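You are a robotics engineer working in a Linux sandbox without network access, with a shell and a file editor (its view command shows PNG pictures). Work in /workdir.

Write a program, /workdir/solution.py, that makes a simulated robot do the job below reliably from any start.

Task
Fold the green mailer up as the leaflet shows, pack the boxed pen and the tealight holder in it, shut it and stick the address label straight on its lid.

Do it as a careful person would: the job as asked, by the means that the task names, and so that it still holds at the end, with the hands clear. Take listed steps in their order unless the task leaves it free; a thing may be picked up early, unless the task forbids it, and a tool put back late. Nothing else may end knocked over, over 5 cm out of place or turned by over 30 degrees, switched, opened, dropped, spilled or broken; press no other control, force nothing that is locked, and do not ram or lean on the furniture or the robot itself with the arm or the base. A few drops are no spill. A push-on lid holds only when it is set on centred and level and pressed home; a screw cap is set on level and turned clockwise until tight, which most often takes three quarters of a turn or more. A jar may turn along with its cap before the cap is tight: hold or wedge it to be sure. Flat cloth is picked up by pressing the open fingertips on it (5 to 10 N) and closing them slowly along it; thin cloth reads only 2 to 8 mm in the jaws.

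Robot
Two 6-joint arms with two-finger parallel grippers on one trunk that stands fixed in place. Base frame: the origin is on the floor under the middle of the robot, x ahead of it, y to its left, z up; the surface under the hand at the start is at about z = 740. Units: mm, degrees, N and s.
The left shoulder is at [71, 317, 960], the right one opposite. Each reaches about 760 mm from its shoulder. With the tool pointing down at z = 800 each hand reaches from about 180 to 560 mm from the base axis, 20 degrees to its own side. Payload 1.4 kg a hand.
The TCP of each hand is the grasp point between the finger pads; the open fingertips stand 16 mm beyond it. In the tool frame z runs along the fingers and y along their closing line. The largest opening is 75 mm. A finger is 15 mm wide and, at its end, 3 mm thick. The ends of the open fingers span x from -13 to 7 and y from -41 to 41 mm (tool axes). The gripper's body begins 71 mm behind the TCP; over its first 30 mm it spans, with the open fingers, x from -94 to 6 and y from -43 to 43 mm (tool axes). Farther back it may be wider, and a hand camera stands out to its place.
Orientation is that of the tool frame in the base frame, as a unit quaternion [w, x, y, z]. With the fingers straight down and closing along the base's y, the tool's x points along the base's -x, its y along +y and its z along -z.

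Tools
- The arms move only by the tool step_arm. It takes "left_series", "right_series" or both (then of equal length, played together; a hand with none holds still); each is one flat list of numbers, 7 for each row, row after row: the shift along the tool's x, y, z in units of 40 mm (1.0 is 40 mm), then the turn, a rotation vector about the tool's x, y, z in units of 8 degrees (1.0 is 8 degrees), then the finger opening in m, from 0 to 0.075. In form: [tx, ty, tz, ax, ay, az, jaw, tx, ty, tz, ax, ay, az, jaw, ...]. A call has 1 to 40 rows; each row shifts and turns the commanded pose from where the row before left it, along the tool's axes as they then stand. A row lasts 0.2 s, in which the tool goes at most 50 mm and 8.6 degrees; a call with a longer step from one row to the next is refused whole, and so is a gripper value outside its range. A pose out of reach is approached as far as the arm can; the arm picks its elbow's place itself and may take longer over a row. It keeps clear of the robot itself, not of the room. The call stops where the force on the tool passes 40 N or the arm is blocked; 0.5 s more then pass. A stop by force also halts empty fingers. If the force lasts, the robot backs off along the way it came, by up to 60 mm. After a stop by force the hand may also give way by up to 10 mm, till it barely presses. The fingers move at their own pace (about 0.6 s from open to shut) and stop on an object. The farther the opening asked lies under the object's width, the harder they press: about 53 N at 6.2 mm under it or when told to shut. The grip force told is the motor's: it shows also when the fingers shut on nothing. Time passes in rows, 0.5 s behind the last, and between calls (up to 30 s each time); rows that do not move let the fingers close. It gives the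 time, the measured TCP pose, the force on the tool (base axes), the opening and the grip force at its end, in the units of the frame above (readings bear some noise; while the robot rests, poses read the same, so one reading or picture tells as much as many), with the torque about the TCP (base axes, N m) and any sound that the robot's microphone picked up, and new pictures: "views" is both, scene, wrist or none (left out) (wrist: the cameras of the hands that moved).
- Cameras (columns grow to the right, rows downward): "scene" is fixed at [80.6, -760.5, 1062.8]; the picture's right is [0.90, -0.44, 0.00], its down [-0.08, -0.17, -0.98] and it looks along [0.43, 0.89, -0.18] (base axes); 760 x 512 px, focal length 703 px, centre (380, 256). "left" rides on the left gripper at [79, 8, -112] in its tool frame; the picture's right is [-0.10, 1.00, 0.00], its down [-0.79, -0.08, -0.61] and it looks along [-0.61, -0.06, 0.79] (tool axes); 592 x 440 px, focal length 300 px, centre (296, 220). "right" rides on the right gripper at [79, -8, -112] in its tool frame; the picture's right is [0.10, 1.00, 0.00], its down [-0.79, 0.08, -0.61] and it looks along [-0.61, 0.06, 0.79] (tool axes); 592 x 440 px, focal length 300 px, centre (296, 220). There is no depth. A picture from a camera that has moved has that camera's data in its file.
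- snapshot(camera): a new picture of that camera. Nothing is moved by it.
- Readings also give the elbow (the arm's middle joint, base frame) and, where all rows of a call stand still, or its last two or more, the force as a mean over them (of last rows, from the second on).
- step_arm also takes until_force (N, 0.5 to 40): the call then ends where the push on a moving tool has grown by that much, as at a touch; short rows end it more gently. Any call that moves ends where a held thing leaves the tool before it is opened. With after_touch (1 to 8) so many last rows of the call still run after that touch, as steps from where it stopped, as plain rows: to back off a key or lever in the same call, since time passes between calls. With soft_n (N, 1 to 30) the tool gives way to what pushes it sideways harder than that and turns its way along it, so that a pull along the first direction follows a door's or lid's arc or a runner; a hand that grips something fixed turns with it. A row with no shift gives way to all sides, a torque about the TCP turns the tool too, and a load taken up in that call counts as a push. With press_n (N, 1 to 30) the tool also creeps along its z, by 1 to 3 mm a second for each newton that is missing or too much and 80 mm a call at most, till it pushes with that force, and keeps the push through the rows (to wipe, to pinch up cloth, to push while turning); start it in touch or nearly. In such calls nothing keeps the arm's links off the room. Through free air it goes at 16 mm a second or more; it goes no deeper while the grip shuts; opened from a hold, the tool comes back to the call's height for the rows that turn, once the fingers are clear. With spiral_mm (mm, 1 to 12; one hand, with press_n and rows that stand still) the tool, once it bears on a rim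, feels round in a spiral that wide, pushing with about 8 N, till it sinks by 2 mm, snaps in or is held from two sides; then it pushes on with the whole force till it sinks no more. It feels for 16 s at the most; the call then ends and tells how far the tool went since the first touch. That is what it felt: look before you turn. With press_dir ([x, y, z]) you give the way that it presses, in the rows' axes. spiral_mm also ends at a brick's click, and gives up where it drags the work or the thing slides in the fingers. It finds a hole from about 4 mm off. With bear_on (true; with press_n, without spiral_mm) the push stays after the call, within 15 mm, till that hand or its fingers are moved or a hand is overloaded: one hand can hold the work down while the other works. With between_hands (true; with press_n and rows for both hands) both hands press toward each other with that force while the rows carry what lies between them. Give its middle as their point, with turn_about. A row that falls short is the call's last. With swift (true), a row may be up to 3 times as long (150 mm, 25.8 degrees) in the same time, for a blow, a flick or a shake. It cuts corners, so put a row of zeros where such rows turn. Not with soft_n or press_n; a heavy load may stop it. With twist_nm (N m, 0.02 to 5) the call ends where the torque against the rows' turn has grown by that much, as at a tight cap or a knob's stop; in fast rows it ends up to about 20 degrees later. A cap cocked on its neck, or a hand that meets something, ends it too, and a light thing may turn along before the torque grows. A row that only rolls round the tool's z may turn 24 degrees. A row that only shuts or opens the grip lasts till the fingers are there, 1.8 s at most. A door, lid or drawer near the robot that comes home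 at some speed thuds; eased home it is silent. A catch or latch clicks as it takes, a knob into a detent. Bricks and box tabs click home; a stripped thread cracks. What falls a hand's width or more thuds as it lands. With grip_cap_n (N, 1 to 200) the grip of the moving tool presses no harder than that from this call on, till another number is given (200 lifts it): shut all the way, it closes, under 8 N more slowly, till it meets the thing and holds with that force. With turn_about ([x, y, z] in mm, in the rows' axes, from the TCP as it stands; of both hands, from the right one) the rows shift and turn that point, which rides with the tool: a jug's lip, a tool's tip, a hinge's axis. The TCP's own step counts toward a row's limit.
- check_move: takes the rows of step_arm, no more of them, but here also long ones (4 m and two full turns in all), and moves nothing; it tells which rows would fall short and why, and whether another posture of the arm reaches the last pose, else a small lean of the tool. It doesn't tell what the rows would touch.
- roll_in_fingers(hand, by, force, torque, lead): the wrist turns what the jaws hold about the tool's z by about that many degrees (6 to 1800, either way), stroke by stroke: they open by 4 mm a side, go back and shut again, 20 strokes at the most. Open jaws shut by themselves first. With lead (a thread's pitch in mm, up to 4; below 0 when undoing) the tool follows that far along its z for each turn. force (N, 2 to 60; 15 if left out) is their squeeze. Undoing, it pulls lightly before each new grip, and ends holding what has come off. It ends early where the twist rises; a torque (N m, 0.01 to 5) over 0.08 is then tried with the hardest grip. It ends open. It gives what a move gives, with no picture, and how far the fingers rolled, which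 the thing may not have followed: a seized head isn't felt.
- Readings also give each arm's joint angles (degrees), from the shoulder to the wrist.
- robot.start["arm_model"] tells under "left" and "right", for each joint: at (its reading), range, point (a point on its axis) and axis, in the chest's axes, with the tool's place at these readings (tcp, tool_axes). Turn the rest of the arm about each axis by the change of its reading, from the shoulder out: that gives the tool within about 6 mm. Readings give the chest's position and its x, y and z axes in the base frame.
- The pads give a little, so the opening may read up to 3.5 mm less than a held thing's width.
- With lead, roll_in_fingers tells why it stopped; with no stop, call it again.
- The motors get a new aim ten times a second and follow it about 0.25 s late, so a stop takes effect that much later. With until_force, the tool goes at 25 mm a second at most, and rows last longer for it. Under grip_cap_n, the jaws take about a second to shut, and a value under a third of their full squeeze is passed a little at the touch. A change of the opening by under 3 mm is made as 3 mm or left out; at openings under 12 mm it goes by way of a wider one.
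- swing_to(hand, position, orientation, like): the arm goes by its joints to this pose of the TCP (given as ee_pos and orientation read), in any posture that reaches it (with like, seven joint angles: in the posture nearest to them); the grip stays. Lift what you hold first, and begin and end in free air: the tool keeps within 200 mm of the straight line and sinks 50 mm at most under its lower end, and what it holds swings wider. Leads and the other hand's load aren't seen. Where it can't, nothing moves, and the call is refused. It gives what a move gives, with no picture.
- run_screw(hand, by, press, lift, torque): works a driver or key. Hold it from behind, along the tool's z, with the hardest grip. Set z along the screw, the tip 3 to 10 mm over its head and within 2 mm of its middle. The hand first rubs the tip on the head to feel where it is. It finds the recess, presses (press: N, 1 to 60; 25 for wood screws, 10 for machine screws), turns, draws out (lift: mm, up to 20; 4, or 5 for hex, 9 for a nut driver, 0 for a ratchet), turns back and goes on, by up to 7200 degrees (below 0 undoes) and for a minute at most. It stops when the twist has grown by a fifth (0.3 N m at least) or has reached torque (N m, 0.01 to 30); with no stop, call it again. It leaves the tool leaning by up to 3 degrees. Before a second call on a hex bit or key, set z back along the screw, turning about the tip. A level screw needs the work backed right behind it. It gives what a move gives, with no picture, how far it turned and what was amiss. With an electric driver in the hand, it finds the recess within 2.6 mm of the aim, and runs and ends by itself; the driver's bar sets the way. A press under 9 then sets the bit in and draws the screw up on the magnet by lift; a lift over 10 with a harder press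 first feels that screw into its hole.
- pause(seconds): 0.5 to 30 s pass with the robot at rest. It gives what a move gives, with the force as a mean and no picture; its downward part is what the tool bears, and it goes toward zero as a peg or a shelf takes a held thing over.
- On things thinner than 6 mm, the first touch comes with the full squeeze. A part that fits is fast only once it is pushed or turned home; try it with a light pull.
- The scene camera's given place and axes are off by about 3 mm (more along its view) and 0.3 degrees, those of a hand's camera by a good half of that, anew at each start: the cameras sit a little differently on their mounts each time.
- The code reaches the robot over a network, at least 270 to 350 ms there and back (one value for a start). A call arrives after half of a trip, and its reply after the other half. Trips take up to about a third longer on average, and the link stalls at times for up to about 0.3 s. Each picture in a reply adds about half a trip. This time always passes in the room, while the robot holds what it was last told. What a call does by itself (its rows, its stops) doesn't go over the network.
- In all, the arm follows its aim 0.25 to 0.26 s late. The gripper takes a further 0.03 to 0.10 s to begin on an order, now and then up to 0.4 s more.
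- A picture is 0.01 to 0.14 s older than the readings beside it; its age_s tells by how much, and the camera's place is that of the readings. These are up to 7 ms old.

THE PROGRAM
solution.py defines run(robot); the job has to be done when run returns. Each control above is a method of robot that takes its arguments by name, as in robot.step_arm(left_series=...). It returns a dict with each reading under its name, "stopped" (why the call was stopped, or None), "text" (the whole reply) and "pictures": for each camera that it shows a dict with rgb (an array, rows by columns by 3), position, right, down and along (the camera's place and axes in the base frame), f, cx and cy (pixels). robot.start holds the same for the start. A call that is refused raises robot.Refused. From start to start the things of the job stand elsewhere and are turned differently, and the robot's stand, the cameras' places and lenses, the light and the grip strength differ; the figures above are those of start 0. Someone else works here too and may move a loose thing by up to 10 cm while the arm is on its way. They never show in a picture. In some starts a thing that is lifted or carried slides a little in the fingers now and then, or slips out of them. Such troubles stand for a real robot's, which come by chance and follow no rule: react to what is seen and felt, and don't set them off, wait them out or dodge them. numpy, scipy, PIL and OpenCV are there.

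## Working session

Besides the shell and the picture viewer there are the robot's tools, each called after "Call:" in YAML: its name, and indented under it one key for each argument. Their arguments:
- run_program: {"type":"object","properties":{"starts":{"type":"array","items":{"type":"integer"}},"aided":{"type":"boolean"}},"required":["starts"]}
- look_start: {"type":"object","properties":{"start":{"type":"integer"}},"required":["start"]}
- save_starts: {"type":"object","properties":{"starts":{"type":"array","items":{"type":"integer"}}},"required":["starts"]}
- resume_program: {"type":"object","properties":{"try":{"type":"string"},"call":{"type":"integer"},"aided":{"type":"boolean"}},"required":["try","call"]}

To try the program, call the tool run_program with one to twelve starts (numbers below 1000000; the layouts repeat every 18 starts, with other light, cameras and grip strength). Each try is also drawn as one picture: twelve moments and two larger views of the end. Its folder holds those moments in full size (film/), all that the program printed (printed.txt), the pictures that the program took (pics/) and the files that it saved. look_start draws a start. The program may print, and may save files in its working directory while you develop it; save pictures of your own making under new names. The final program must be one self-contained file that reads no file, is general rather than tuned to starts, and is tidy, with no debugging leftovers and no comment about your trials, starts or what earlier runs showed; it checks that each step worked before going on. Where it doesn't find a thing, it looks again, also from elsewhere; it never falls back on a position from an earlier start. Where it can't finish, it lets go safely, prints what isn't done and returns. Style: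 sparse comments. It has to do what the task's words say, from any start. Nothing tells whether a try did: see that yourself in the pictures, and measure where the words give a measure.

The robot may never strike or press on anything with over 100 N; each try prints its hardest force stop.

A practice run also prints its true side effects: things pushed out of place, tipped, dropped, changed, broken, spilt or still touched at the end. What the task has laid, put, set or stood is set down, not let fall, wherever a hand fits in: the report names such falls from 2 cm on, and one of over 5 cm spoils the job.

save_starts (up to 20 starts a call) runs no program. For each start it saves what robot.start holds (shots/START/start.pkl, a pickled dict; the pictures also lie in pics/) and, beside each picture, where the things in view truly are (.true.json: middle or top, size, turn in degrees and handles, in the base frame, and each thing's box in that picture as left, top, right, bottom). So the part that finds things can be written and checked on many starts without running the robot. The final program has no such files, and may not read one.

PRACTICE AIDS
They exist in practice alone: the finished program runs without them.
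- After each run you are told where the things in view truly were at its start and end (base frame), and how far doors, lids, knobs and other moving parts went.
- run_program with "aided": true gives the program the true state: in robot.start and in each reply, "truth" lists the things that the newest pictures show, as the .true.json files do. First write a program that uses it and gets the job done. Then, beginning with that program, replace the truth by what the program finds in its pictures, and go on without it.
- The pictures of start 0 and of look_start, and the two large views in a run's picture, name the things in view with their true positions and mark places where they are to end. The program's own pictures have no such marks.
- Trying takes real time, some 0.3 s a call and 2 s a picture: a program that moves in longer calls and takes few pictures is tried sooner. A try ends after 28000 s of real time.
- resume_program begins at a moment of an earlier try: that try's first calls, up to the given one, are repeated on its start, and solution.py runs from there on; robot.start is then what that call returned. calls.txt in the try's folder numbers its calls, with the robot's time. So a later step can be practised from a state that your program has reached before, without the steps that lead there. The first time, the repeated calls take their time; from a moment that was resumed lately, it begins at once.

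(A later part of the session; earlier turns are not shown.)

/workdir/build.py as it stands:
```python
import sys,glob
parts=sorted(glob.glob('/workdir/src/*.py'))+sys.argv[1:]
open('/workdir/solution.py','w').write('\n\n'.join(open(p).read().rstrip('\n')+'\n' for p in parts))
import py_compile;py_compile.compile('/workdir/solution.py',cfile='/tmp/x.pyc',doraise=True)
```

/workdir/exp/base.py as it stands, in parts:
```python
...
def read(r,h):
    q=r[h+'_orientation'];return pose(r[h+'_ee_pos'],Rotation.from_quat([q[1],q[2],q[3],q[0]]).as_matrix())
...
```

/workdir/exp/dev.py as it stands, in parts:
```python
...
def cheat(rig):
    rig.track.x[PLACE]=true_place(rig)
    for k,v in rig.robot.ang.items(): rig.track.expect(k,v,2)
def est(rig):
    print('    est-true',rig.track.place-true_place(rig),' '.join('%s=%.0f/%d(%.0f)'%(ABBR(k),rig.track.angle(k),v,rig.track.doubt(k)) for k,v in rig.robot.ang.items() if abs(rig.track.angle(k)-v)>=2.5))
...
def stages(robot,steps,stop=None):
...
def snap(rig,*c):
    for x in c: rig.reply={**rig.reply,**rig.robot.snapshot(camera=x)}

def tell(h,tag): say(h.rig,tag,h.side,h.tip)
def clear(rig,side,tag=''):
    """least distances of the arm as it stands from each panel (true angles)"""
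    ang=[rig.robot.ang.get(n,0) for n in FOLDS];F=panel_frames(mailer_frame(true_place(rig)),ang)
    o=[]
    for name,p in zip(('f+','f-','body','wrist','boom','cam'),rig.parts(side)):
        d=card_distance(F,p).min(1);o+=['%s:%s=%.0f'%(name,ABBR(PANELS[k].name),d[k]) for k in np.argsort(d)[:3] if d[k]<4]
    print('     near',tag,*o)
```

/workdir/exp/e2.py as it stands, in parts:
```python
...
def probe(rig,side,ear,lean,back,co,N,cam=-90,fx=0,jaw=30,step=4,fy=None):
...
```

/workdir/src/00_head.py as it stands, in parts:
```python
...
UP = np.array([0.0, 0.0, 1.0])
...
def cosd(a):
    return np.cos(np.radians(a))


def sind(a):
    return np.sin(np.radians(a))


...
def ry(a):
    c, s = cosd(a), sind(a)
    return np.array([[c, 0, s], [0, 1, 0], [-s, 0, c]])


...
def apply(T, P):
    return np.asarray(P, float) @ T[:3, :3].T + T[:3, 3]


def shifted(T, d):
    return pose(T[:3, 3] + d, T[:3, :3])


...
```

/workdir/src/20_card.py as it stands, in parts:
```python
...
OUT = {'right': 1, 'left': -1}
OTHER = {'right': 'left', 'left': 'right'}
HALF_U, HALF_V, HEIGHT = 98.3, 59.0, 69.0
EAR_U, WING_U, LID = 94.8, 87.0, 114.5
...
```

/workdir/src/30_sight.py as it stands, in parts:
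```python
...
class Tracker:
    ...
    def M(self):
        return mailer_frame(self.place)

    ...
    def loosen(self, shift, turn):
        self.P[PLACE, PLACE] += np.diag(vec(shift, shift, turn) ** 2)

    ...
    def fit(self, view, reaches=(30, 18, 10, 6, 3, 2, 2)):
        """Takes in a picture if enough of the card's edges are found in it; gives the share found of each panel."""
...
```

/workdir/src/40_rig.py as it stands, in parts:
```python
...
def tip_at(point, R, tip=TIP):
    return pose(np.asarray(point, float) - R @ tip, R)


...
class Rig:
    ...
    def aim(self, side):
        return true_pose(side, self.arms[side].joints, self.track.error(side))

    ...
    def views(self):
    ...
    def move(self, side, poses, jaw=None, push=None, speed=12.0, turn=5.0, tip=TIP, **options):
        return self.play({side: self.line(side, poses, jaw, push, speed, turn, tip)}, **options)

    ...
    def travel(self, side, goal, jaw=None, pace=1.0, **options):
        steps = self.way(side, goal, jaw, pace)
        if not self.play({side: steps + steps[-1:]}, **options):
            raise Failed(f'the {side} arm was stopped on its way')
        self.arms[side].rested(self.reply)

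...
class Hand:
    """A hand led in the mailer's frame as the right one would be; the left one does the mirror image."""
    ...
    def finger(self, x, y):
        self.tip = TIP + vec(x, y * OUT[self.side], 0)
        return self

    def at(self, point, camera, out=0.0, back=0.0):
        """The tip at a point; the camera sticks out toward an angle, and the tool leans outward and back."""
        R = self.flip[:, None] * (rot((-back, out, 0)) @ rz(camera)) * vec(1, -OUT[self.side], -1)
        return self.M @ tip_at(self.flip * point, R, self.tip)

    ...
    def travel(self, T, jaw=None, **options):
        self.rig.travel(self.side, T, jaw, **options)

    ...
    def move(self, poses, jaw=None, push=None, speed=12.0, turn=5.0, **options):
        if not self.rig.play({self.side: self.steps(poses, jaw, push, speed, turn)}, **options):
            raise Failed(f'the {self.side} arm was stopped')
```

```bash
cd /workdir; cat exp/dev.py exp/e2.py dry.py
```

```text
import pickle,os,time,traceback
np.set_printoptions(precision=1,suppress=True,linewidth=220)
SHORT={'front wall':'front','back wall':'back','right outer wall':'right outer','left outer wall':'left outer','right wall top':'right top','left wall top':'left top','right inner wall':'right inner','left inner wall':'left inner','tuck flap':'tuck','left lid wing':'left wing','right lid wing':'right wing'}
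ABBR=lambda n:n if ' ' not in n else ''.join(w[0] for w in n.split()).capitalize()
class Spy:
    def __init__(s,robot): s._r=robot;s.start=robot.start;s.n=0;s.ang={};s.things={};s.note(robot.start);s.log=[]
    def note(s,r):
        s.last=r
        for t in r.get('truth',[]):
            s.things[t['name']]=t
            if t['name'].startswith('green mailer ') and 'now' in t: s.ang[SHORT.get(t['name'][13:],t['name'][13:])]=t['now']
    def __getattr__(s,name):
        f=getattr(s._r,name)
        if name=='Refused': return f
        def call(**k):
            r=f(**k);s.n+=1;s.note(r)
            extra=[l for l in r['text'].split('\n') if not any(w in l for w in ('_ee_pos','_orientation','_wrist_','_finger_gap','_grasp_force','_joint angles','_elbow','mean force','chest','joints allow','picture')) and not l.startswith('t:') and l.strip()]
            if extra or r.get('stopped'): print('   !',s.n,r.get('stopped') or '',*extra)
            return r
        return call
def key(r): return '/workdir/tmp/state/%s_%s_%s.pkl'%(r['t'],r['left_ee_pos'],r['right_ee_pos'])
def nearest(r):
    import glob
    F=glob.glob('/workdir/tmp/state/*.pkl');me=np.r_[r['t']*5,r['left_ee_pos'],r['right_ee_pos']]
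    def d(f):
        a,b,c=os.path.basename(f)[:-4].split('_');return np.linalg.norm(np.r_[float(a)*5,eval(b),eval(c)]-me)
    f=min(F,key=d);print('resume',os.path.basename(f)[:8],'off %.1f'%d(f));return f
def say(rig,tag,side=None,tip=TIP):
    s=rig.robot;m=s.things.get('green mailer');Mi=inv(rig.track.M);o=[]
    for h in ([side] if side else []):
        o+=['aim',apply(Mi@rig.aim(h),tip),'got',apply(Mi@rig.tool(h),tip),'F',Mi[:3,:3]@rig.reply[h+'_wrist_force'],'gap',rig.gap(h)]
    if m: o+=['dM',true_place(rig)-rig.track.place,*(['tilt',m['tilt'],'z',m['centre'][2]] if m['tilt'] or m['centre'][2]>742 else [])]
    print(s.n,tag,*o,' '.join('%s=%d'%(ABBR(k),v) for k,v in s.ang.items() if abs(v)>=2))
def true_place(rig):
    m=rig.robot.things['green mailer'];return vec(*m['centre'][:2],m['yaw'])+getattr(rig,'gauge',0)
def cheat(rig):
    rig.track.x[PLACE]=true_place(rig)
    for k,v in rig.robot.ang.items(): rig.track.expect(k,v,2)
def est(rig):
    print('    est-true',rig.track.place-true_place(rig),' '.join('%s=%.0f/%d(%.0f)'%(ABBR(k),rig.track.angle(k),v,rig.track.doubt(k)) for k,v in rig.robot.ang.items() if abs(rig.track.angle(k)-v)>=2.5))
_fit=Tracker.fit
def fit_logged(self,view,*a,**k):
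    rec=dict(x=self.x.copy(),P=self.P.copy(),mount=dict(self.mount),n=SPY.n,name=view.name,ang=dict(SPY.ang),m=SPY.things.get('green mailer'),reply={k:v for k,v in SPY.last.items() if k!='truth'},gauge=getattr(RIG,'gauge',0))
    ok=_fit(self,view,*a,**k)
    pickle.dump(rec,open('fits.pkl','ab'))
    if not ok or view.surprise>40 or view.share<.55: print('   fit',SPY.n,view.name,ok,'share %.2f of %d surprise %.0f'%(view.share,len(view.good),view.surprise))
    return ok
Tracker.fit=fit_logged
def stages(robot,steps,stop=None):
    global SPY,RIG
    spy=SPY=Spy(robot);rig=RIG=Rig(spy);done=[]
    if robot.start['t']>0:
        d=pickle.load(open(nearest(robot.start),'rb'));done=d['done'];rig.__dict__.update(d['rig']);spy.n=d['n'];spy.ang={**d['ang'],**spy.ang};spy.things={**d['things'],**spy.things}
        rig.track=Tracker();rig.track.__dict__.update(d['track'])
        for h in SIDE: a=Arm(h,robot.start);a.__dict__.update(d['arms'][h]);rig.arms[h]=a
    def save(name):
        done.append(name)
        pickle.dump(dict(done=done,rig={k:v for k,v in rig.__dict__.items() if k not in('robot','reply','track','arms')},track=rig.track.__dict__,arms={h:a.__dict__ for h,a in rig.arms.items()},n=spy.n,ang=spy.ang,things=spy.things),open(key(rig.reply),'wb'))
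        print('== %s done: call %d t %.0f'%(name,spy.n,rig.reply['t']))
    try:
        for name,f in steps:
            if name in done: continue
            f(rig)
            if name=='find' and 'green mailer' in spy.things: rig.gauge=rig.track.place-true_place(rig);rig.gauge[2]=0;print('gauge',rig.gauge)
            save(name)
            if name==stop: break
    except Exception: print(traceback.format_exc()[-900:])
def snap(rig,*c):
    for x in c: rig.reply={**rig.reply,**rig.robot.snapshot(camera=x)}

def tell(h,tag): say(h.rig,tag,h.side,h.tip)
def clear(rig,side,tag=''):
    """least distances of the arm as it stands from each panel (true angles)"""
    ang=[rig.robot.ang.get(n,0) for n in FOLDS];F=panel_frames(mailer_frame(true_place(rig)),ang)
    o=[]
    for name,p in zip(('f+','f-','body','wrist','boom','cam'),rig.parts(side)):
        d=card_distance(F,p).min(1);o+=['%s:%s=%.0f'%(name,ABBR(PANELS[k].name),d[k]) for k in np.argsort(d)[:3] if d[k]<4]
    print('     near',tag,*o)
def press(h,point,stance,force):
    h.travel(h.at((*point,35),*stance),jaw=0)
    h.move([h.at((*point,8),*stance),h.at((*point,4),*stance),h.at((*point,4),*stance)],push=[(0,0,0),(0,0,0),(0,0,-force)],speed=7)
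def hold(rig):
    snap(rig,'scene')
    h=Hand(rig,'left');press(h,(0,-20),(-20,15,-35),14);tell(h,'hold')
def lift(rig):
    w=Hand(rig,'right').finger(4,-15);v=95
    w.travel(w.at((160,v,30),-90,22,-18),jaw=30,views='both');V=rig.views()
    for x in V: rig.track.loosen(2,1);rig.track.fit(x)
    est(rig);w=Hand(rig,'right').finger(4,-15)
    w.move([w.at((158,v,6),-90,22,-18),w.at((158,v,1),-90,22,-18),w.at((149.7,v,1),-90,22,-18),w.at((149.7,v,1),-90,22,-18)],push=[(0,0,0),(0,0,-3),(-1,0,-2.5),(-5,0,-1)],speed=5);tell(w,'pushed')
    for a0 in (5,20,35):
        A=np.arange(a0,a0+11,5)
        w.move([w.at((EAR_U+54.9*cosd(a),v,1.3+54.9*sind(a)),-90,22-a,-18-a/4) for a in A],push=[(-5*cosd(a),0,-5*sind(a)+.3) for a in A]);tell(w,'arc %d'%A[-1])
    a=45;w.move([w.at((EAR_U+75*cosd(a),v,1.3+75*sind(a)),-90,0,-28),w.at((170,v,40),-90,30,-18)],push=(0,0,0),views='wrist');tell(w,'off')
def under(rig):
    w=Hand(rig,'right');v=108;S=(-90,45,-8)
    w.move([w.at((162,v,15),*S)],jaw=0)
    w.move([w.at((160,v,2),*S),w.at((143,v,2),*S)],push=(0,0,-1.5),speed=6);tell(w,'under')
    w.move([w.at((135,v,12),*S),w.at((110,v,8),*S),w.at((100,v,6),*S)],push=(0,0,0),speed=6);tell(w,'at crease');clear(rig,'right')
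    def on(a,u,r=48,off=0): return (u,HALF_V+r*cosd(a)+off*sind(a),1.3+r*sind(a)-off*cosd(a))
    w.move([w.at(on(16,97),*S),w.at(on(20,85),*S)],speed=6);tell(w,'in');clear(rig,'right')
    for A in ((30,45),(60,75),(90,105),(120,135),(145,155),(160,165)):
        w.move([w.at(on(a,np.interp(a,(20,80),(85,72)),48,np.interp(a,(20,70,160),(0,7,3))),*S) for a in A],speed=8);tell(w,'wall %d'%A[-1]);clear(rig,'right');clear(rig,'left')
    snap(rig,'scene')
    w.move([w.at(on(a,72,48,7),*S) for a in (150,130,110,90,70,60)]+[w.at(on(55,150,60,7),*S)],views='both');tell(w,'released')
STEPS=[('find',find_blank),('hold',hold),('lift',lift),('under',under)]
def run(robot): stages(robot,STEPS)
def probe(rig,side,ear,lean,back,co,N,cam=-90,fx=0,jaw=30,step=4,fy=None):
    v=95 if ear=='back' else -92;name=side+' '+ear+' ear'
    mk=lambda:Hand(rig,side).finger(fx,-jaw/2 if fy is None else fy)
    w=mk();w.travel(w.at((160,v,30),cam,lean,back),jaw=jaw,views='both')
    rig.track.loosen(2,1)
    for x in rig.views(): rig.track.fit(x)
    w=mk();S=(cam,lean,back)
    w.move([w.at((158,v,6),*S),w.at((158,v,1),*S),w.at((149.7,v,1),*S),w.at((149.7,v,1),*S)],push=[(0,0,0),(0,0,-3),(-1,0,-2.5),(-N,0,-1.5)],speed=5)
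    o=[]
    def note(a):
        th=rig.robot.ang.get(name,a);P=apply(inv(w.M)@rig.tool(side),w.tip)*w.flip-(EAR_U,v,1.3)
        o.append('%d:%.1f r%.1f t%.1f v%.0f'%(a,th,P[0]*cosd(th)+P[2]*sind(th),P[2]*cosd(th)-P[0]*sind(th),P[1]));return th
    last=note(0);R0=w.at((149.7,v,1.3),*S)
    for a in range(step,50,step):
        R=w.M[:3,:3]@ry(-a*co*OUT[side])@w.M[:3,:3].T@R0[:3,:3]
        w.move([tip_at(apply(w.M,w.flip*(EAR_U+54.9*cosd(a),v,1.3+54.9*sind(a))),R,w.tip)],push=(-N*cosd(a),0,-N*sind(a)+.3))
        th=note(a)
        if th<last-3 or (a>12 and th<2): break
        last=th
    w.move([w.at((EAR_U+75*cosd(a),v,12+75*sind(a)),cam,lean/2,back),w.at((170,v,50),*S)],push=(0,0,0),views='wrist')
    print(name,lean,back,co,N,cam,'rest',rig.robot.ang.get(name),' | '.join(o))
def probes(rig):
    probe(rig,'right','back',22,-18,.7,4,fx=4)
    probe(rig,'right','front',22,0,1,4)
    h=Hand(rig,'left');h.move([h.at((0,-20,4),-20,15,-35),h.at((0,-20,40),-20,15,-35)],push=(0,0,0));rig.park('left')
    press(Hand(rig,'right'),(0,-20),(-20,15,-35),14)
    probe(rig,'left','back',22,0,.7,4)
    probe(rig,'left','front',20,0,.7,4,cam=0,jaw=0,fx=-6,fy=0)
STEPS=[('find',find_blank),('hold',hold),('probes',probes)]
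"""dry.py [state-file-substring | x,y,yaw:stage] : runs solution.py's stages on a perfect, blind robot (reach check)."""
import sys,pickle,glob,os,numpy as np
sys.path.insert(0,'/workdir');os.makedirs('/tmp/dry',exist_ok=True);os.chdir('/tmp/dry')
import solution as S
from solution import *
class Fake:
    Refused=RuntimeError
    def __init__(s,T,jaw,t):
        s.T=T;s.jaw=jaw;s.t=t;s.start=s.reply();s.low=99;s.rows=0
    def reply(s):
        r=dict(t=round(s.t,1),stopped=None,text='',pictures={})
        for h in SIDE:
            q=Rotation.from_matrix(s.T[h][:3,:3]).as_quat()
            r.update({h+'_ee_pos':list(s.T[h][:3,3].round(1)),h+'_orientation':[q[3],*q[:3]],h+'_finger_gap':s.jaw[h],h+'_wrist_force':[0,0,0],h+'_grasp_force':0})
        return r
    def step_arm(s,**k):
        for h in SIDE:
            A=np.reshape(k.get(h+'_series',[]),(-1,7))
            for r in A:
                if np.linalg.norm(r[:3])*40>50 or np.linalg.norm(r[3:6])*8>8.6: print('ROW TOO LONG',r)
                s.T[h]=s.T[h]@pose(r[:3]*40,rot(r[3:6]*8));s.jaw[h]=r[6]*1000;s.low=min(s.low,solve_arm(h,s.T[h])[1])
            s.t+=.2*len(A)
        s.t+=1;return s.reply()
    def snapshot(s,**k): return s.reply()
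    def pause(s,**k): return s.reply()
def go(steps,place=None,first=None,angles={},quiet=False,state=None):
    f=Fake({h:PARK[h].copy() for h in SIDE},{h:75. for h in SIDE},0.);spy=S.SPY=S.Spy(f);rig=S.RIG=Rig(spy);rig.dry=True
    if place is not None: rig.track.x[PLACE]=place
    for k,v in angles.items(): rig.track.expect(k,v,2)
    names=[n for n,_ in steps];out=[]
    for n,fn in steps[names.index(first):]:
        f.low=99;t=f.t
        try: fn(rig);out.append('%s %.0f (%.0fs)'%(n,f.low,f.t-t))
        except Failed as e:
            import traceback;tb=[x for x in traceback.extract_tb(sys.exc_info()[2]) if x.name not in('go','line','steps','move','route','way','travel')]
            out.append('%s FAILED %s @%s:%d'%(n,e,tb[-1].name,tb[-1].lineno));break
    print(place,'; '.join(out))
for n in ('say','est','clear','tell','cheat'): setattr(S,n,lambda *a,**k:None)
S.look=lambda rig,*a,**k:[]
if __name__=='__main__':
    for p in sys.argv[2:]: go(S.STEPS,eval(p),sys.argv[1],getattr(S,'DRY_ANGLES',{}))
```

Call:
resume_program:
  try: "017_start3"
  call: 18
  aided: true

```text
start 3: the program ran to its end; ended at 130 s after 31 calls; force stops 0; side effects: ml box is still touched; picture: runs/019_start3/film.png
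truly, at the start (base frame, mm): green mailer middle [384.0, -3.0, 741.0], turned -75.0 degrees; boxed pen middle [456.0, 402.0, 758.0], turned -58.0 degrees; green mailer inside top [387.0, -2.0, 743.0], turned -75.0 degrees; tealight holder middle [388.0, 339.0, 759.0], turned -60.0 degrees; address label middle [360.0, -433.0, 815.0], turned -111.0 degrees; green mailer right front ear middle [326.0, -144.0, 741.0], turned to -0.0 degrees (shut 90.0, open 0.0); green mailer front wall middle [294.0, -27.0, 741.0], turned to 0.0 degrees (shut 90.0, open 0.0); green mailer right outer wall middle [418.0, -131.0, 741.0], turned to -0.0 degrees (shut 90.0, open 0.0); green mailer left inner wall middle [330.0, 198.0, 741.0], turned to 0.0 degrees (shut 90.0, open 0.0); green mailer left wall top middle [339.0, 162.0, 741.0], turned to 0.0 degrees (shut 90.0, open 0.0); green mailer right wall top middle [428.0, -168.0, 741.0], turned to 0.0 degrees (shut 90.0, open 0.0); green mailer left outer wall middle [349.0, 126.0, 741.0], turned to -0.0 degrees (shut 90.0, open 0.0); green mailer right inner wall middle [437.0, -204.0, 741.0], turned to 0.0 degrees (shut 90.0, open 0.0); green mailer left back ear middle [441.0, 138.0, 741.0], turned to 0.0 degrees (shut 90.0, open 0.0); green mailer left front ear middle [263.0, 91.0, 741.0], turned to -0.0 degrees (shut 90.0, open 0.0); green mailer right back ear middle [504.0, -96.0, 741.0], turned to 0.0 degrees (shut 90.0, open 0.0)
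truly, at the end (base frame, mm): green mailer middle [386.0, -2.0, 741.0], turned -75.0 degrees; boxed pen middle [456.0, 402.0, 758.0], turned -58.0 degrees; green mailer inside top [390.0, -1.0, 743.0], turned -75.0 degrees; address label middle [360.0, -433.0, 815.0], turned -111.0 degrees; green mailer front wall middle [296.0, -26.0, 741.0], turned to 0.0 degrees (shut 90.0, open 0.0); green mailer left front ear middle [266.0, 92.0, 742.0], turned to 0.0 degrees (shut 90.0, open 0.0); green mailer left wall top middle [343.0, 163.0, 742.0], turned to -0.0 degrees (shut 90.0, open 0.0); green mailer left inner wall middle [333.0, 199.0, 742.0], turned to -0.0 degrees (shut 90.0, open 0.0); green mailer left outer wall middle [352.0, 126.0, 742.0], turned to 0.0 degrees (shut 90.0, open 0.0); green mailer back wall middle [477.0, 22.0, 741.0], turned to -0.0 degrees (shut 90.0, open 0.0); green mailer right front ear middle [328.0, -143.0, 742.0], turned to 0.1 degrees (shut 90.0, open 0.0); green mailer right outer wall middle [420.0, -131.0, 742.0], turned to 0.0 degrees (shut 90.0, open 0.0); green mailer right wall top middle [430.0, -167.0, 742.0], turned to -0.0 degrees (shut 90.0, open 0.0); green mailer right back ear middle [506.0, -96.0, 742.0], turned to 0.0 degrees (shut 90.0, open 0.0); green mailer left back ear middle [444.0, 139.0, 742.0], turned to 0.0 degrees (shut 90.0, open 0.0); green mailer right inner wall middle [439.0, -203.0, 742.0], turned to -0.0 degrees (shut 90.0, open 0.0)
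truly, parts that move: green mailer right front ear turns from 90 (shut) to 0 (open) degrees: -0 at the start, -0 to 7.3 on the way, 0.1 at the end; green mailer front wall turns from 90 (shut) to 0 (open) degrees: 0 at the start, 0 to 0.1 on the way, 0 at the end; green mailer right outer wall turns from 90 (shut) to 0 (open) degrees: -0 at the start, -0 to -0 on the way, 0 at the end; green mailer left inner wall turns from 90 (shut) to 0 (open) degrees: 0 at the start, 0 to 0 on the way, -0 at the end; green mailer left wall top turns from 90 (shut) to 0 (open) degrees: 0 at the start, 0 to 0 on the way, -0 at the end; green mailer right wall top turns from 90 (shut) to 0 (open) degrees: 0 at the start, 0 to 0 on the way, -0 at the end; green mailer left outer wall turns from 90 (shut) to 0 (open) degrees: -0 at the start, -0 to -0 on the way, 0 at the end; green mailer right inner wall turns from 90 (shut) to 0 (open) degrees: 0 at the start, 0 to 0 on the way, -0 at the end
resume 67.1_[35 off 0.3
right back ear 22 -18 0.7 4 -90 rest 0.0 0:0.0 r50.8 t-0.4 v-2 | 4:2.0 r51.1 t-0.3 v-2 | 8:5.3 r51.0 t0.8 v-1 | 12:7.6 r51.3 t0.7 v-1 | 16:11.5 r51.5 t1.1 v-1 | 20:-0.0 r38.4 t16.5 v-1
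right front ear 22 0 1 4 -90 rest 0.2 0:-0.0 r52.6 t-0.7 v-2 | 4:4.1 r53.0 t-0.9 v-3 | 8:7.3 r53.3 t-0.6 v-2 | 12:0.2 r44.0 t12.2 v2
left back ear 22 0 0.7 4 -90 rest 0.0 0:0.0 r51.5 t-0.6 v-2 | 4:3.4 r51.6 t-0.6 v-2 | 8:8.6 r51.4 t-0.4 v-2 | 12:0.0 r41.2 t14.9 v-0
   ! 48  the left forearm leant on something, up to 13 N
   ! 49  the left forearm leant on something, up to 6 N
left front ear 20 0 0.7 4 0 rest 0.0 0:0.0 r42.6 t8.3 v4 | 4:0.0 r37.5 t9.7 v6 | 8:0.0 r37.6 t14.1 v5 | 12:0.0 r42.4 t17.0 v5 | 16:0.0 r45.9 t21.4 v5
== probes done: call 49 t 129
```

```bash
cd /workdir; ls runs; cat exp/e1.py; cat exp/base.py; for r in 011 012 013 014; do echo == $r; cat runs/${r}_*/printed.txt | cut -c1-220 | head -40; done; ls runs/013*/
```

```text
002_start1
003_start0
004_start1
004_start3
004_start9
005_start3
006_start3
007_start3
008_start3
009_start3
010_start3
011_start3
012_start3
013_start3
014_start3
015_start3
016_start3
017_start3
018_start3
019_start3
def run(robot):
    x=X(robot,3)
    x.jaw['right']=30;tip=(0,-15,16);out=[]
    def say(t): print(t,apply(x.now('right'),tip),x.M[:3,:3].T@x.r['right_wrist_force'],x.ang['RFe'],x.ang['F'])
    x.M=x.Mt.copy()
    R=tool(180,22,-90)
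    g=lambda u,z,**k:x.go('right',at((u,-90,z),R,tip),tip=tip,say=False,**k)
    g(159,10);g(158,-5,mm=4)
    g(134,-4,mm=3)
    H=pose((94.8,0,1.2))
    P=at((134,-90,2),R,tip)
    for a in range(8,57,8):
        x.go('right',H@pose(R=ry(-a))@inv(H)@pose(R=np.eye(3))@at((134,-90,3),tool(180,22+a*.4,-90),tip),mm=3,deg=3,say=False);say(a)
    x.go('right',x.now('right')@pose((0,0,-25)),say=False);say('free')
    g(165,30,views='both');say('free')
    if x.ang['RFe']<6: return
    arc=lambda r,a:(94.8+r*cosd(a),1.5+r*sind(a))
    x.jaw['right']=0;tip=(0,0,16);R=tool(180,35,-90)
    g(160,10);g(158,0);g(143,0,mm=5);say('under')
    prev=10
    for a in (70,90,110,130,150,165,178):
        x.go('right',[at((arc(42,b)[0],-90,arc(42,b)[1]),R,tip) for b in np.linspace(prev,a,5)],tip=tip,mm=10,say=False);say(a)
        prev=max(15,a-100)
        x.go('right',[at((arc(42,b)[0],-90,arc(42,b)[1]),R,tip) for b in np.linspace(a,prev,5)],tip=tip,mm=10,say=False);say('  back')
    x.r=robot.pause(seconds=20);x.see();print(x.ang['RFe'])
    g(170,70,views='both')
import pickle,os,time
np.set_printoptions(precision=1,suppress=True,linewidth=220)
def read(r,h):
    q=r[h+'_orientation'];return pose(r[h+'_ee_pos'],Rotation.from_quat([q[1],q[2],q[3],q[0]]).as_matrix())
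SHORT={'front wall':'F','back wall':'B','right front ear':'RFe','left front ear':'LFe','right back ear':'RBe','left back ear':'LBe','right outer wall':'Ro','left outer wall':'Lo','right wall top':'Rt','left wall top':'Lt','right inner wall':'Ri','left inner wall':'Li','lid':'lid','tuck flap':'tuck','left lid wing':'Lw','right lid wing':'Rw'}
def tool(az,tilt,spin): return rz(az)@ry(-tilt)@rz(spin)@DOWN
def at(p,R,tip=(0,0,16)): return pose(np.array(p,float)-R@np.array(tip,float),R)
class X:
    def __init__(s,robot,start):
        s.robot=robot;s.r=robot.start;c=pickle.load(open('/workdir/tmp/cal.pkl','rb'))
        s.err={h:c[start,h] for h in SIDE};s.cmd={h:read(s.r,h) for h in SIDE};s.jaw={h:s.r[h+'_finger_gap'] for h in SIDE};s.n=0
        s.ang={};s.see();s.M=s.Mt.copy()
    def see(s):
        for t in s.r.get('truth',[]):
            if t['name']=='green mailer': s.Mt=pose((t['centre'][0],t['centre'][1],740),rz(t['yaw']));s.m=t
            if t['name'][13:] in SHORT: s.ang[SHORT[t['name'][13:]]]=t['now']
    def true(s,h,T): return true_pose(h,solve_arm(h,T)[0],s.err[h])
    def aim(s,h,T):
        A=T
        for i in range(4): A=A@inv(s.true(h,A))@T
        return A
    def now(s,h): return inv(s.M)@s.true(h,read(s.r,h))
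    def go(s,h,Ts,jaw=None,mm=30,deg=8,tip=(0,0,16),say=True,**k):
        if jaw is not None: s.jaw[h]=jaw
        if isinstance(Ts,np.ndarray): Ts=[Ts]
        rows=[];P=s.cmd[h]
        for T in Ts:
            B=s.aim(h,s.M@T);A=P;d,a=apart(A,B);n=int(max(1,np.ceil(d/mm),np.ceil(a/deg)))
            if solve_arm(h,B)[1]<0: print('  UNREACH',solve_arm(h,B))
            for i in range(1,n+1):
                Q=blend(A,B,i/n);D=inv(P)@Q;P=Q
                rows+=list(D[:3,3]/40)+list(rotvec(D[:3,:3])/8)+[s.jaw[h]/1000]
        for i in range(0,len(rows),280):
            s.r=s.robot.step_arm(**{h+'_series':rows[i:i+280]},**(k if i+280>=len(rows) else {}));s.n+=1
        s.cmd[h]=P;s.see();r=s.r
        pickle.dump((h,P,{k:v for k,v in r.items() if k not in('pictures','truth')}),open('calls.pkl','ab'))
        extra=[l for l in r['text'].split('\n') if not any(w in l for w in ('_ee_pos','_orientation','_wrist_','_finger_gap','_grasp_force','_joint angles','_elbow','mean force','chest','joints allow')) and not l.startswith('t:')]
        if r['stopped'] or any('short' in l for l in extra): s.cmd[h]=read(r,h)
        if say or extra: print(s.n,h[0],'want',apply(Ts[-1],tip),'got',apply(s.now(h),tip),'F',s.M[:3,:3].T@r[h+'_wrist_force'],'gap',r[h+'_finger_gap'],'M',(inv(s.M)@s.Mt)[:2,3].round(0),int(s.m['yaw']),'' if s.m['tilt']<1 else s.m['tilt'],{k:int(v) for k,v in s.ang.items() if abs(v)>=1},r['stopped'] or '',*extra)
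        return r
== 011
2 l want [-30. -85.  20.] got [-30.1 -83.7  22.2] F [-0.6 -0.5  2. ] gap 0.0 M [0. 0.] -75  {} 
3 l want [-30. -85.  -7.] got [-25.  -81.2   6.6] F [-2.2 -0.4  8.6] gap 0.0 M [4. 2.] -75  {} 
5 r want [158. -90.  -5.] got [158.6 -89.3  -0.7] F [ 0.8 -2.   2.8] gap 30.0 M [0. 0.] -75  {} 
6 r want [134. -90.  -4.] got [147.5 -87.9  -0.6] F [5.8 0.2 3.5] gap 30.3 M [0. 0.] -75  {} 
7 r want [123.1 -90.   33.8] got [126.3 -90.8  30. ] F [ 1.2  4.5 -2.5] gap 30.0 M [0. 0.] -75  {} 
8 r want [117.8 -90.   20.8] got [120.6 -88.   22.1] F [ 1.   4.9 -1. ] gap 30.0 M [ 1. -0.] -75  {} 
== 012
(20, 0, 13, 4) [147.7 -89.4  -0.7] [5.4 0.  3.5] [147.5 -90.3   5.8] 6.1
(20, 0, 13, 1.5) [147.7 -91.   -0.7] [4.4 2.8 4.2] [147.8 -91.3   5.2] 5.7
(20, 0, 7, 1.5) [147.2 -88.8  -0.7] [2.9 0.  2.6] [147.3 -89.6   5.4] 6.4
(20, 0, 22, 1.5) [146.6 -88.   -0.6] [6.7 5.3 3.8] [146.5 -88.3   4.4] 4.5
(12, 0, 13, 4) [147.5 -89.4  -1.1] [ 4.7 -1.9  3.5] [147.5 -90.2   6.1] 6.9
(12, 0, 13, 1.5) [147.6 -88.   -1.4] [3.6 3.6 1.4] [147.5 -88.6   6.1] 7.1
(12, 0, 7, 1.5) [148.  -87.7  -1.1] [ 2.5 -3.   2.4] [148. -88.   6.] 6.9
(4, 0, 13, 4) [148.1 -86.4  -0.4] [3.9 0.3 2.6] [140.2 -88.7   6.6] 0.5
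(4, 0, 13, 1.5) [148.3 -86.4  -0.2] [ 4.  -1.7  4. ] [139.  -87.2   6.8] 1.1
(-5, 0, 13, 1.5) [150.6 -86.7   4.8] [ 4.6 -1.7  4.2] [139.2 -88.2   6.9] 0.0
(12, 5, 13, 2) [153.1 -85.1  -0.8] [ 4.1 -0.6  5.4] [148.2 -85.7   6. ] 6.0
(12, -5, 13, 2) [148.4 -84.5  -0.7] [ 4.  -0.6  3.2] [141.1 -87.4   6.6] 1.1
(12, 0, 22, 2) [147.1 -87.1  -1.4] [ 6.4 -1.9  3. ] [146.8 -87.1   5.1] 7.2
(28, 0, 13, 1.5) [147.1 -82.7   0.1] [4.9 1.3 4.6] [147.3 -83.5   5.5] 5.2
== 013
8 [147.7 -89.4   5.1] [ 3.1  2.2 -2.1] 5.7 0.0
16 [147.1 -90.   10.2] [ 3.2  0.7 -2. ] 11.0 0.0
24 [145.6 -89.8  15.5] [ 3.9 -0.  -1.4] 17.0 0.0
32 [142.9 -89.3  22.9] [ 2.1  6.1 -3.3] 25.2 0.0
40 [138.8 -90.1  30. ] [ 6.3 -4.5  1.8] 34.1 0.0
48 [120.2 -91.   33.1] [ 1.1 -2.7  0.4] 10.5 0.0
56 [115.2 -91.7  36. ] [ 2.7 -4.5  1.5] 10.5 0.0
free [112.9 -93.7  59.3] [-3.6  4.6 -1.6] 10.5 0.0
free [164.8 -90.8  31.3] [ 0.5  4.  -1.3] 10.5 0.0
under [146.7 -90.8   0.1] [2.6 2.1 1.1] 10.5 0.0
70 [114.5 -90.9  38.6] [ 2.2  3.  -1.5] 65.6 0.0
  back [136.6 -92.9  12.7] [ 0.2 -0.4  0.2] 33.5 0.0
90 [ 99.4 -91.9  39.9] [ 2.7  1.9 -0.8] 86.1 0.0
  back [135.8 -93.8  13.1] [-2.  -4.2  2.6] 42.8 0.0
110 [ 84.5 -91.5  40. ] [0.7 1.5 0.5] 106.8 0.0
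  back [135.1 -93.6  13.9] [-1.3 -2.8  2.1] 54.1 0.0
130 [ 71.  -90.4  35.6] [1.9 1.3 1.6] 125.1 0.0
  back [131.  -93.1  24. ] [-1.1 -2.   1.4] 64.3 0.0
150 [ 60.6 -90.8  25.7] [ 1.4 -1.1  2.5] 144.2 0.0
  back [120.4 -91.8  34.6] [-0.9 -2.7  0.2] 75.0 0.0
165 [ 55.  -90.3  16.7] [0.7 1.7 1.4] 159.4 0.0
  back [112.2 -90.6  41.1] [-1.5 -2.   1. ] 84.8 0.0
178 [ 53.1 -90.4   7.9] [0.4 2.6 2.2] 172.0 0.0
  back [103.3 -92.5  41.8] [-0.9 -1.6 -0.6] 93.1 0.0
92.8
== 014
gauge [ 7.  -1.1  0. ]
== find done: call 15 t 61
17 above aim [-30.  -0.   8.] got [-30.1  -2.2   5.9] F [ 0.4 -0.3  1.5] gap 0.0 dM [0.  0.  0.3] 
19 settled aim [-30.  -0.   8.] got [-29.5   0.3   7.2] F [-1.4 -2.9  1. ] gap 0.0 dM [0.  0.  0.3] 
21 press 3 aim [-30.  -0.   3.] got [-29.9  -0.6   3.2] F [-4.3 -2.5  4.1] gap 0.0 dM [0.  0.  0.3] 
22 press 8 aim [-30.  -0.   3.] got [-29.5  -0.6   3.1] F [ 0.4 -0.9  7.8] gap 0.0 dM [0.  0.  0.3] 
23 press 14 aim [-30.  -0.   3.] got [-30.1  -0.9   2.5] F [-2.6 -3.3 13.2] gap 0.0 dM [0.  0.  0.3] 
25 up aim [-30.  -0.  30.] got [-28.1   1.2  33. ] F [ 0.4 -1.  -0.9] gap 0.0 dM [0.  0.  0.3] 
27 above aim [-30.   0.   8.] got [-32.1  -1.7   5.6] F [-0.1 -0.7  1.2] gap 0.0 dM [0.  0.  0.3] 
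30 settled aim [-30.   0.   8.] got [-30.6   0.2   6.7] F [ 2.4  1.7 -4.3] gap 0.0 dM [0.  0.  0.3] 
32 press 3 aim [-30.   0.   3.] got [-29.9   0.9   4.6] F [-1.1 -0.3  4.5] gap 0.0 dM [0.  0.  0.3] 
33 press 8 aim [-30.   0.   3.] got [-30.4   0.6   3.6] F [-4.4 -3.2  8.4] gap 0.0 dM [0.  0.  0.3] 
34 press 14 aim [-30.   0.   3.] got [-30.5  -0.2   2.7] F [-4.   0.2 14.5] gap 0.0 dM [0.  0.  0.3] 
36 up aim [-30.   0.  30.] got [-28.1   4.7  34.8] F [ 4.1  4.7 -3.2] gap 0.0 dM [ 0.  -1.   0.3] 
38 above aim [-30.   0.   8.] got [-28.2   1.8   9.6] F [-0.2  0.1  1.7] gap 0.0 dM [ 0.  -1.   0.3] 
39 settled aim [-30.   0.   8.] got [-29.7  -0.1   8. ] F [-0.4  1.5  2.5] gap 0.0 dM [ 0.  -1.   0.3] 
41 press 3 aim [-30.   0.   3.] got [-28.1   1.5   6.3] F [-2.2 -0.4  6.5] gap 0.0 dM [ 1.  -2.   0.3] 
42 press 8 aim [-30.   0.   3.] got [-28.6   1.4   5.2] F [-3.4 -1.7 14.2] gap 0.0 dM [ 1.  -2.   0.3] 
43 press 14 aim [-30.   0.   3.] got [-29.6   0.8   4.6] F [-7.9 -5.6 19.5] gap 0.0 dM [ 1.  -2.   0.3] 
45 up aim [-30.   0.  30.] got [-27.8   3.7  32.8] F [ 1.7  2.3 -1. ] gap 0.0 dM [ 2.  -2.   0.3] 
48 above aim [30. -0.  8.] got [29.7 -1.3  6.5] F [-0.5  0.9  1.1] gap 0.0 dM [ 2.  -2.   0.3] 
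51 settled aim [30. -0.  8.] got [30.4  0.5  7.4] F [-1.2  1.3  0.6] gap 0.0 dM [ 2.  -2.   0.3] 
53 press 3 aim [30. -0.  3.] got [29.9  1.5  5.7] F [ 0.3 -1.   5.7] gap 0.0 dM [ 2.  -2.   0.3] 
54 press 8 aim [30. -0.  3.] got [30.3  1.2  5.1] F [-0.9 -0.9 12.6] gap 0.0 dM [ 2.  -2.   0.3] 
55 press 14 aim [30. -0.  3.] got [30.2  0.2  4.3] F [ 1.5 -5.3 17.6] gap 0.0 dM [ 2.  -2.   0.3] 
57 up aim [30. -0. 30.] got [29.7  2.9 33.3] F [ 0.3 -0.7 -1.9] gap 0.0 dM [ 2.  -2.   0.3] 
59 above aim [30. -0.  8.] got [29.7 -1.5  6. ] F [ 0.8  4.6 -1.8] gap 0.0 dM [ 2.  -2.   0.3] 
62 settled aim [30. -0.  8.] got [30.2 -0.8  5.9] F [-0.3  0.8 -0.4] gap 0.0 dM [ 2.  -2.   0.3] 
64 press 3 aim [30. -0.  3.] got [30.6 -1.   5.2] F [ 0.2 -1.2  3.6] gap 0.0 dM [ 2.  -2.   0.3] 
65 press 8 aim [30. -0.  3.] got [29.4 -1.6  4.3] F [ 0.5 -1.6  6.9] gap 0.0 dM [ 2.  -2.   0.3] 
66 press 14 aim [30. -0.  3.] got [29.5 -2.2  3.3] F [ 3.6  4.3 10.2] gap 0.0 dM [ 2.  -2.   0.3] 
68 up aim [30. -0. 30.] got [29.5 -2.6 33. ] F [ 0.6 -0.2 -0.7] gap 0.0 dM [ 2.  -2.   0.3] 
== press done: call 68 t 146
calls.pkl
calls.txt
film
film.png
pics
printed.txt
solution.py
```

```bash
cd /workdir; python3 - <<'E'
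s=open('exp/e2.py').read()
s=s.replace("w.at((149.7,v,1),*S),w.at((149.7,v,1),*S)],push=[(0,0,0),(0,0,-3),(-1,0,-2.5),(-N,0,-1.5)],speed=5)\n    o=[]","w.at((149.7,v,0),*S),w.at((147.5,v,0),*S)],push=[(0,0,0),(0,0,-4),(-1,0,-4),(-N,0,-3)],speed=5)\n    o=[]")
s=s.replace("(EAR_U+54.9*cosd(a),v,1.3+54.9*sind(a))),R,w.tip)],push=(-N*cosd(a),0,-N*sind(a)+.3))","(EAR_U+52.5*cosd(a),v,.5+52.5*sind(a))),R,w.tip)],push=(-N*cosd(a),0,-N*sind(a)))")
s=s.replace("step=4,fy","step=8,fy").replace("range(step,50,step)","range(step,60,step)")
s=s.replace("probe(rig,'right','back',22,-18,.7,4,fx=4)","probe(rig,'right','back',22,-18,.7,9,fx=4)").replace("probe(rig,'right','front',22,0,1,4)","probe(rig,'right','front',16,0,.9,9)").replace("probe(rig,'left','back',22,0,.7,4)","probe(rig,'left','back',16,0,.6,9)").replace("    probe(rig,'left','front',20,0,.7,4,cam=0,jaw=0,fx=-6,fy=0)\n","")
open('exp/e2.py','w').write(s)
E
python3 build.py exp/dev.py exp/e2.py; python3 dry.py hold 384,-3,-75
```

```text
right back ear 22 -18 0.7 9 -90 rest None 0:0.0 r17.5 t-11.5 v-17 | 8:8.0 r16.0 t7.5 v-7 | 16:16.0 r17.2 t7.7 v-9 | 24:24.0 r18.4 t7.5 v-10 | 32:32.0 r17.1 t2.2 v-14 | 40:40.0 r17.6 t1.7 v-15 | 48:48.0 r17.9 t1.2 v-16 | 56:56.0 r18.1 t0.5 v-17
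right front ear 16 0 0.9 9 -90 rest None 0:0.0 r32.9 t-4.1 v-7 | 8:8.0 r31.0 t6.2 v2 | 16:16.0 r31.3 t7.0 v2 | 24:24.0 r30.8 t4.0 v0 | 32:32.0 r30.8 t4.4 v0 | 40:40.0 r30.8 t4.5 v0 | 48:48.0 r30.7 t4.3 v-0 | 56:56.0 r30.6 t3.9 v-1
left back ear 16 0 0.6 9 -90 rest None 0:0.0 r26.9 t1.4 v-1 | 8:8.0 r25.0 t9.5 v1 | 16:16.0 r26.5 t9.0 v-0 | 24:24.0 r27.9 t7.8 v-2 | 32:32.0 r28.9 t6.2 v-3 | 40:40.0 r29.4 t4.4 v-4 | 48:48.0 r29.2 t2.4 v-5 | 56:56.0 r28.5 t0.6 v-6
(384, -3, -75) hold 32 (6s); probes 12 (67s)
```

Call:
resume_program:
  try: "017_start3"
  call: 18
  aided: true

```text
start 3: the program ran to its end; ended at 95 s after 15 calls; force stops 0; side effects: ml box is still touched; picture: runs/020_start3/film.png
truly, at the start (base frame, mm): green mailer middle [384.0, -3.0, 741.0], turned -75.0 degrees; boxed pen middle [456.0, 402.0, 758.0], turned -58.0 degrees; green mailer inside top [387.0, -2.0, 743.0], turned -75.0 degrees; tealight holder middle [388.0, 339.0, 759.0], turned -60.0 degrees; address label middle [360.0, -433.0, 815.0], turned -111.0 degrees; green mailer right front ear middle [326.0, -144.0, 741.0], turned to -0.0 degrees (shut 90.0, open 0.0); green mailer front wall middle [294.0, -27.0, 741.0], turned to 0.0 degrees (shut 90.0, open 0.0); green mailer right outer wall middle [418.0, -131.0, 741.0], turned to -0.0 degrees (shut 90.0, open 0.0); green mailer left inner wall middle [330.0, 198.0, 741.0], turned to 0.0 degrees (shut 90.0, open 0.0); green mailer left wall top middle [339.0, 162.0, 741.0], turned to 0.0 degrees (shut 90.0, open 0.0); green mailer right wall top middle [428.0, -168.0, 741.0], turned to 0.0 degrees (shut 90.0, open 0.0); green mailer left outer wall middle [349.0, 126.0, 741.0], turned to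 -0.0 degrees (shut 90.0, open 0.0); green mailer right inner wall middle [437.0, -204.0, 741.0], turned to 0.0 degrees (shut 90.0, open 0.0); green mailer left back ear middle [441.0, 138.0, 741.0], turned to 0.0 degrees (shut 90.0, open 0.0); green mailer left front ear middle [263.0, 91.0, 741.0], turned to -0.0 degrees (shut 90.0, open 0.0); green mailer right back ear middle [504.0, -96.0, 741.0], turned to 0.0 degrees (shut 90.0, open 0.0)
truly, at the end (base frame, mm): green mailer middle [385.0, 1.0, 741.0], turned -73.0 degrees; green mailer inside top [389.0, 3.0, 743.0], turned -73.0 degrees; tealight holder middle [388.0, 339.0, 759.0], turned -60.0 degrees; address label middle [360.0, -433.0, 815.0], turned -111.0 degrees; green mailer right front ear middle [332.0, -141.0, 745.0], turned to 6.7 degrees (shut 90.0, open 0.0); green mailer front wall middle [296.0, -26.0, 741.0], turned to 0.0 degrees (shut 90.0, open 0.0); green mailer right outer wall middle [423.0, -126.0, 742.0], turned to 0.1 degrees (shut 90.0, open 0.0); green mailer right wall top middle [434.0, -162.0, 742.0], turned to -0.0 degrees (shut 90.0, open 0.0); green mailer back wall middle [474.0, 29.0, 741.0], turned to 0.0 degrees (shut 90.0, open 0.0); green mailer right inner wall middle [445.0, -198.0, 742.0], turned to -0.0 degrees (shut 90.0, open 0.0); green mailer left front ear middle [261.0, 91.0, 742.0], turned to 0.0 degrees (shut 90.0, open 0.0); green mailer left outer wall middle [346.0, 129.0, 742.0], turned to 0.1 degrees (shut 90.0, open 0.0); green mailer left wall top middle [335.0, 165.0, 742.0], turned to -0.0 degrees (shut 90.0, open 0.0); green mailer right back ear middle [508.0, -88.0, 744.0], turned to 5.4 degrees (shut 90.0, open 0.0); green mailer left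 inner wall middle [324.0, 201.0, 742.0], turned to -0.0 degrees (shut 90.0, open 0.0); green mailer lid middle [562.0, 55.0, 742.0], turned to -0.0 degrees (shut 90.0, open 0.0)
truly, parts that move: green mailer right front ear turns from 90 (shut) to 0 (open) degrees: -0 at the start, -0 to 22.2 on the way, 6.7 at the end; green mailer front wall turns from 90 (shut) to 0 (open) degrees: 0 at the start, 0 to 0.2 on the way, 0 at the end; green mailer right outer wall turns from 90 (shut) to 0 (open) degrees: -0 at the start, -0 to 0.1 on the way, 0.1 at the end; green mailer left inner wall turns from 90 (shut) to 0 (open) degrees: 0 at the start, 0 to 0 on the way, -0 at the end; green mailer left wall top turns from 90 (shut) to 0 (open) degrees: 0 at the start, 0 to 0 on the way, -0 at the end; green mailer right wall top turns from 90 (shut) to 0 (open) degrees: 0 at the start, 0 to 0 on the way, -0 at the end; green mailer left outer wall turns from 90 (shut) to 0 (open) degrees: -0 at the start, -0 to 0.1 on the way, 0.1 at the end; green mailer right inner wall turns from 90 (shut) to 0 (open) degrees: 0 at the start, 0 to 0 on the way, -0 at the end
resume 67.1_[35 off 0.3
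right back ear 22 -18 0.7 9 -90 rest 5.4 0:-0.0 r43.9 t-0.7 v2 | 8:0.4 r43.8 t0.5 v3 | 16:9.2 r43.8 t1.2 v3 | 24:14.2 r44.4 t1.8 v3 | 32:22.5 r44.7 t3.0 v3 | 40:5.4 r16.5 t15.7 v-9
   ! 33  right hand out of reach, approached as far as the arm can: row 1 (row 1: the arm would meet the other arm; short by 4.0 mm and 1.0 degrees)
Traceback (most recent call last):
  File "solution.py", line 919, in stages
    f(rig)
    ~^^^^^
  File "solution.py", line 989, in probes
    probe(rig,'right','front',16,0,.9,9)
    ~~~~~^^^^^^^^^^^^^^^^^^^^^^^^^^^^^^^
  File "solution.py", line 985, in probe
    w.move([w.at((EAR_U+75*cosd(a),v,12+75*sind(a)),cam,lean/2,back),w.at((170,v,50),*S)],push=(0,0,0),views='wrist')
    ~~~~~~^^^^^^^^^^^^^^^^^^^^^^^^^^^^^^^^^^^^^^^^^^^^^^^^^^^^^^^^^^^^^^^^^^^^^^^^^^^^^^^^^^^^^^^^^^^^^^^^^^^^^^^^^^^
  File "solution.py", line 814, in move
    raise Failed(f'the {self.side} arm was stopped')
<run_path>.Failed: the right arm was stopped
```

```bash
cd /workdir
cat > exp/e2.py <<'E'
def press(h,point,stance,force):
    h.travel(h.at((*point,35),*stance),jaw=0)
    h.move([h.at((*point,8),*stance),h.at((*point,4),*stance),h.at((*point,4),*stance)],push=[(0,0,0),(0,0,0),(0,0,-force)],speed=7)
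def rise(rig,side,by=35):
    T=rig.aim(side);rig.move(side,[T,shifted(T,UP*by)],push=(0,0,0))
def refit(rig,shift=2,turn=1):
    rig.track.loosen(shift,turn)
    for x in rig.views(): rig.track.fit(x)
    est(rig)
def pry(rig,side,v,back,lean=20,co=.65,N=9,top=48):
    press(Hand(rig,OTHER[side]),(40,v),(-90,20,back-8),14)
    mk=lambda:Hand(rig,side).finger(2,-15);w=mk();S=(-90,lean,back)
    w.travel(w.at((160,v,30),*S),jaw=30,views='both');refit(rig);w=mk()
    w.move([w.at((158,v,6),*S),w.at((158,v,1),*S),w.at((149.7,v,0),*S),w.at((147.5,v,0),*S)],push=[(0,0,0),(0,0,-4),(-1,0,-4),(-N,0,-3)],speed=5);tell(w,'pushed')
    R0=w.at((0,0,0),*S)[:3,:3];A=np.arange(4,top+1,4)
    arc=lambda r,a:tip_at(apply(w.M,w.flip*(EAR_U+r*cosd(a),v,.5+r*sind(a))),w.M[:3,:3]@ry(-a*co*OUT[side])@w.M[:3,:3].T@R0,w.tip)
    w.move([arc(52.5,a) for a in A],push=[(-N*cosd(a),0,-N*sind(a)) for a in A]);tell(w,'top')
    w.move([arc(54,top),arc(72,top),w.at((170,v,40),*S)],push=(0,0,0),views='wrist');tell(w,'off')
    rise(rig,OTHER[side])
def lift(rig):
    pry(rig,'right',90,-10)
def hold(rig):
    h=Hand(rig,'left');press(h,(0,-20),(-20,15,-35),14);tell(h,'hold')
def under(rig):
    cheat(rig)
    w=Hand(rig,'right');v=108;S=(-90,45,-8)
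    w.move([w.at((165,v,15),*S)],jaw=0)
    w.move([w.at((160,v,2),*S),w.at((143,v,2),*S)],push=(0,0,-2),speed=6);tell(w,'under')
    w.move([w.at((135,v,12),*S),w.at((110,v,8),*S),w.at((100,v,6),*S)],push=(0,0,0),speed=6);tell(w,'at crease');clear(rig,'right')
    def on(a,u,r=48,off=0): return (u,HALF_V+r*cosd(a)+off*sind(a),1.3+r*sind(a)-off*cosd(a))
    w.move([w.at(on(16,97),*S),w.at(on(20,85),*S)],speed=6);tell(w,'in');clear(rig,'right')
    for A in ((30,45),(60,75),(90,105),(120,135),(145,155),(160,165)):
        w.move([w.at(on(a,np.interp(a,(20,80),(85,72)),48,np.interp(a,(20,70,160),(0,7,3))),*S) for a in A],speed=8);tell(w,'wall %d'%A[-1]);clear(rig,'right');clear(rig,'left')
    snap(rig,'scene')
    w.move([w.at(on(a,72,48,7),*S) for a in (150,130,110,90,70,60)]+[w.at(on(55,150,60,7),*S)],views='both');tell(w,'released')
STEPS=[('find',find_blank),('lift',lift),('hold',hold),('under',under)]
def run(robot): stages(robot,STEPS)
E
python3 build.py exp/dev.py exp/e2.py; python3 dry.py lift 384,-3,-75
```

```text
(384, -3, -75) lift 15 (21s); hold 60 (6s); under 5 (24s)
```

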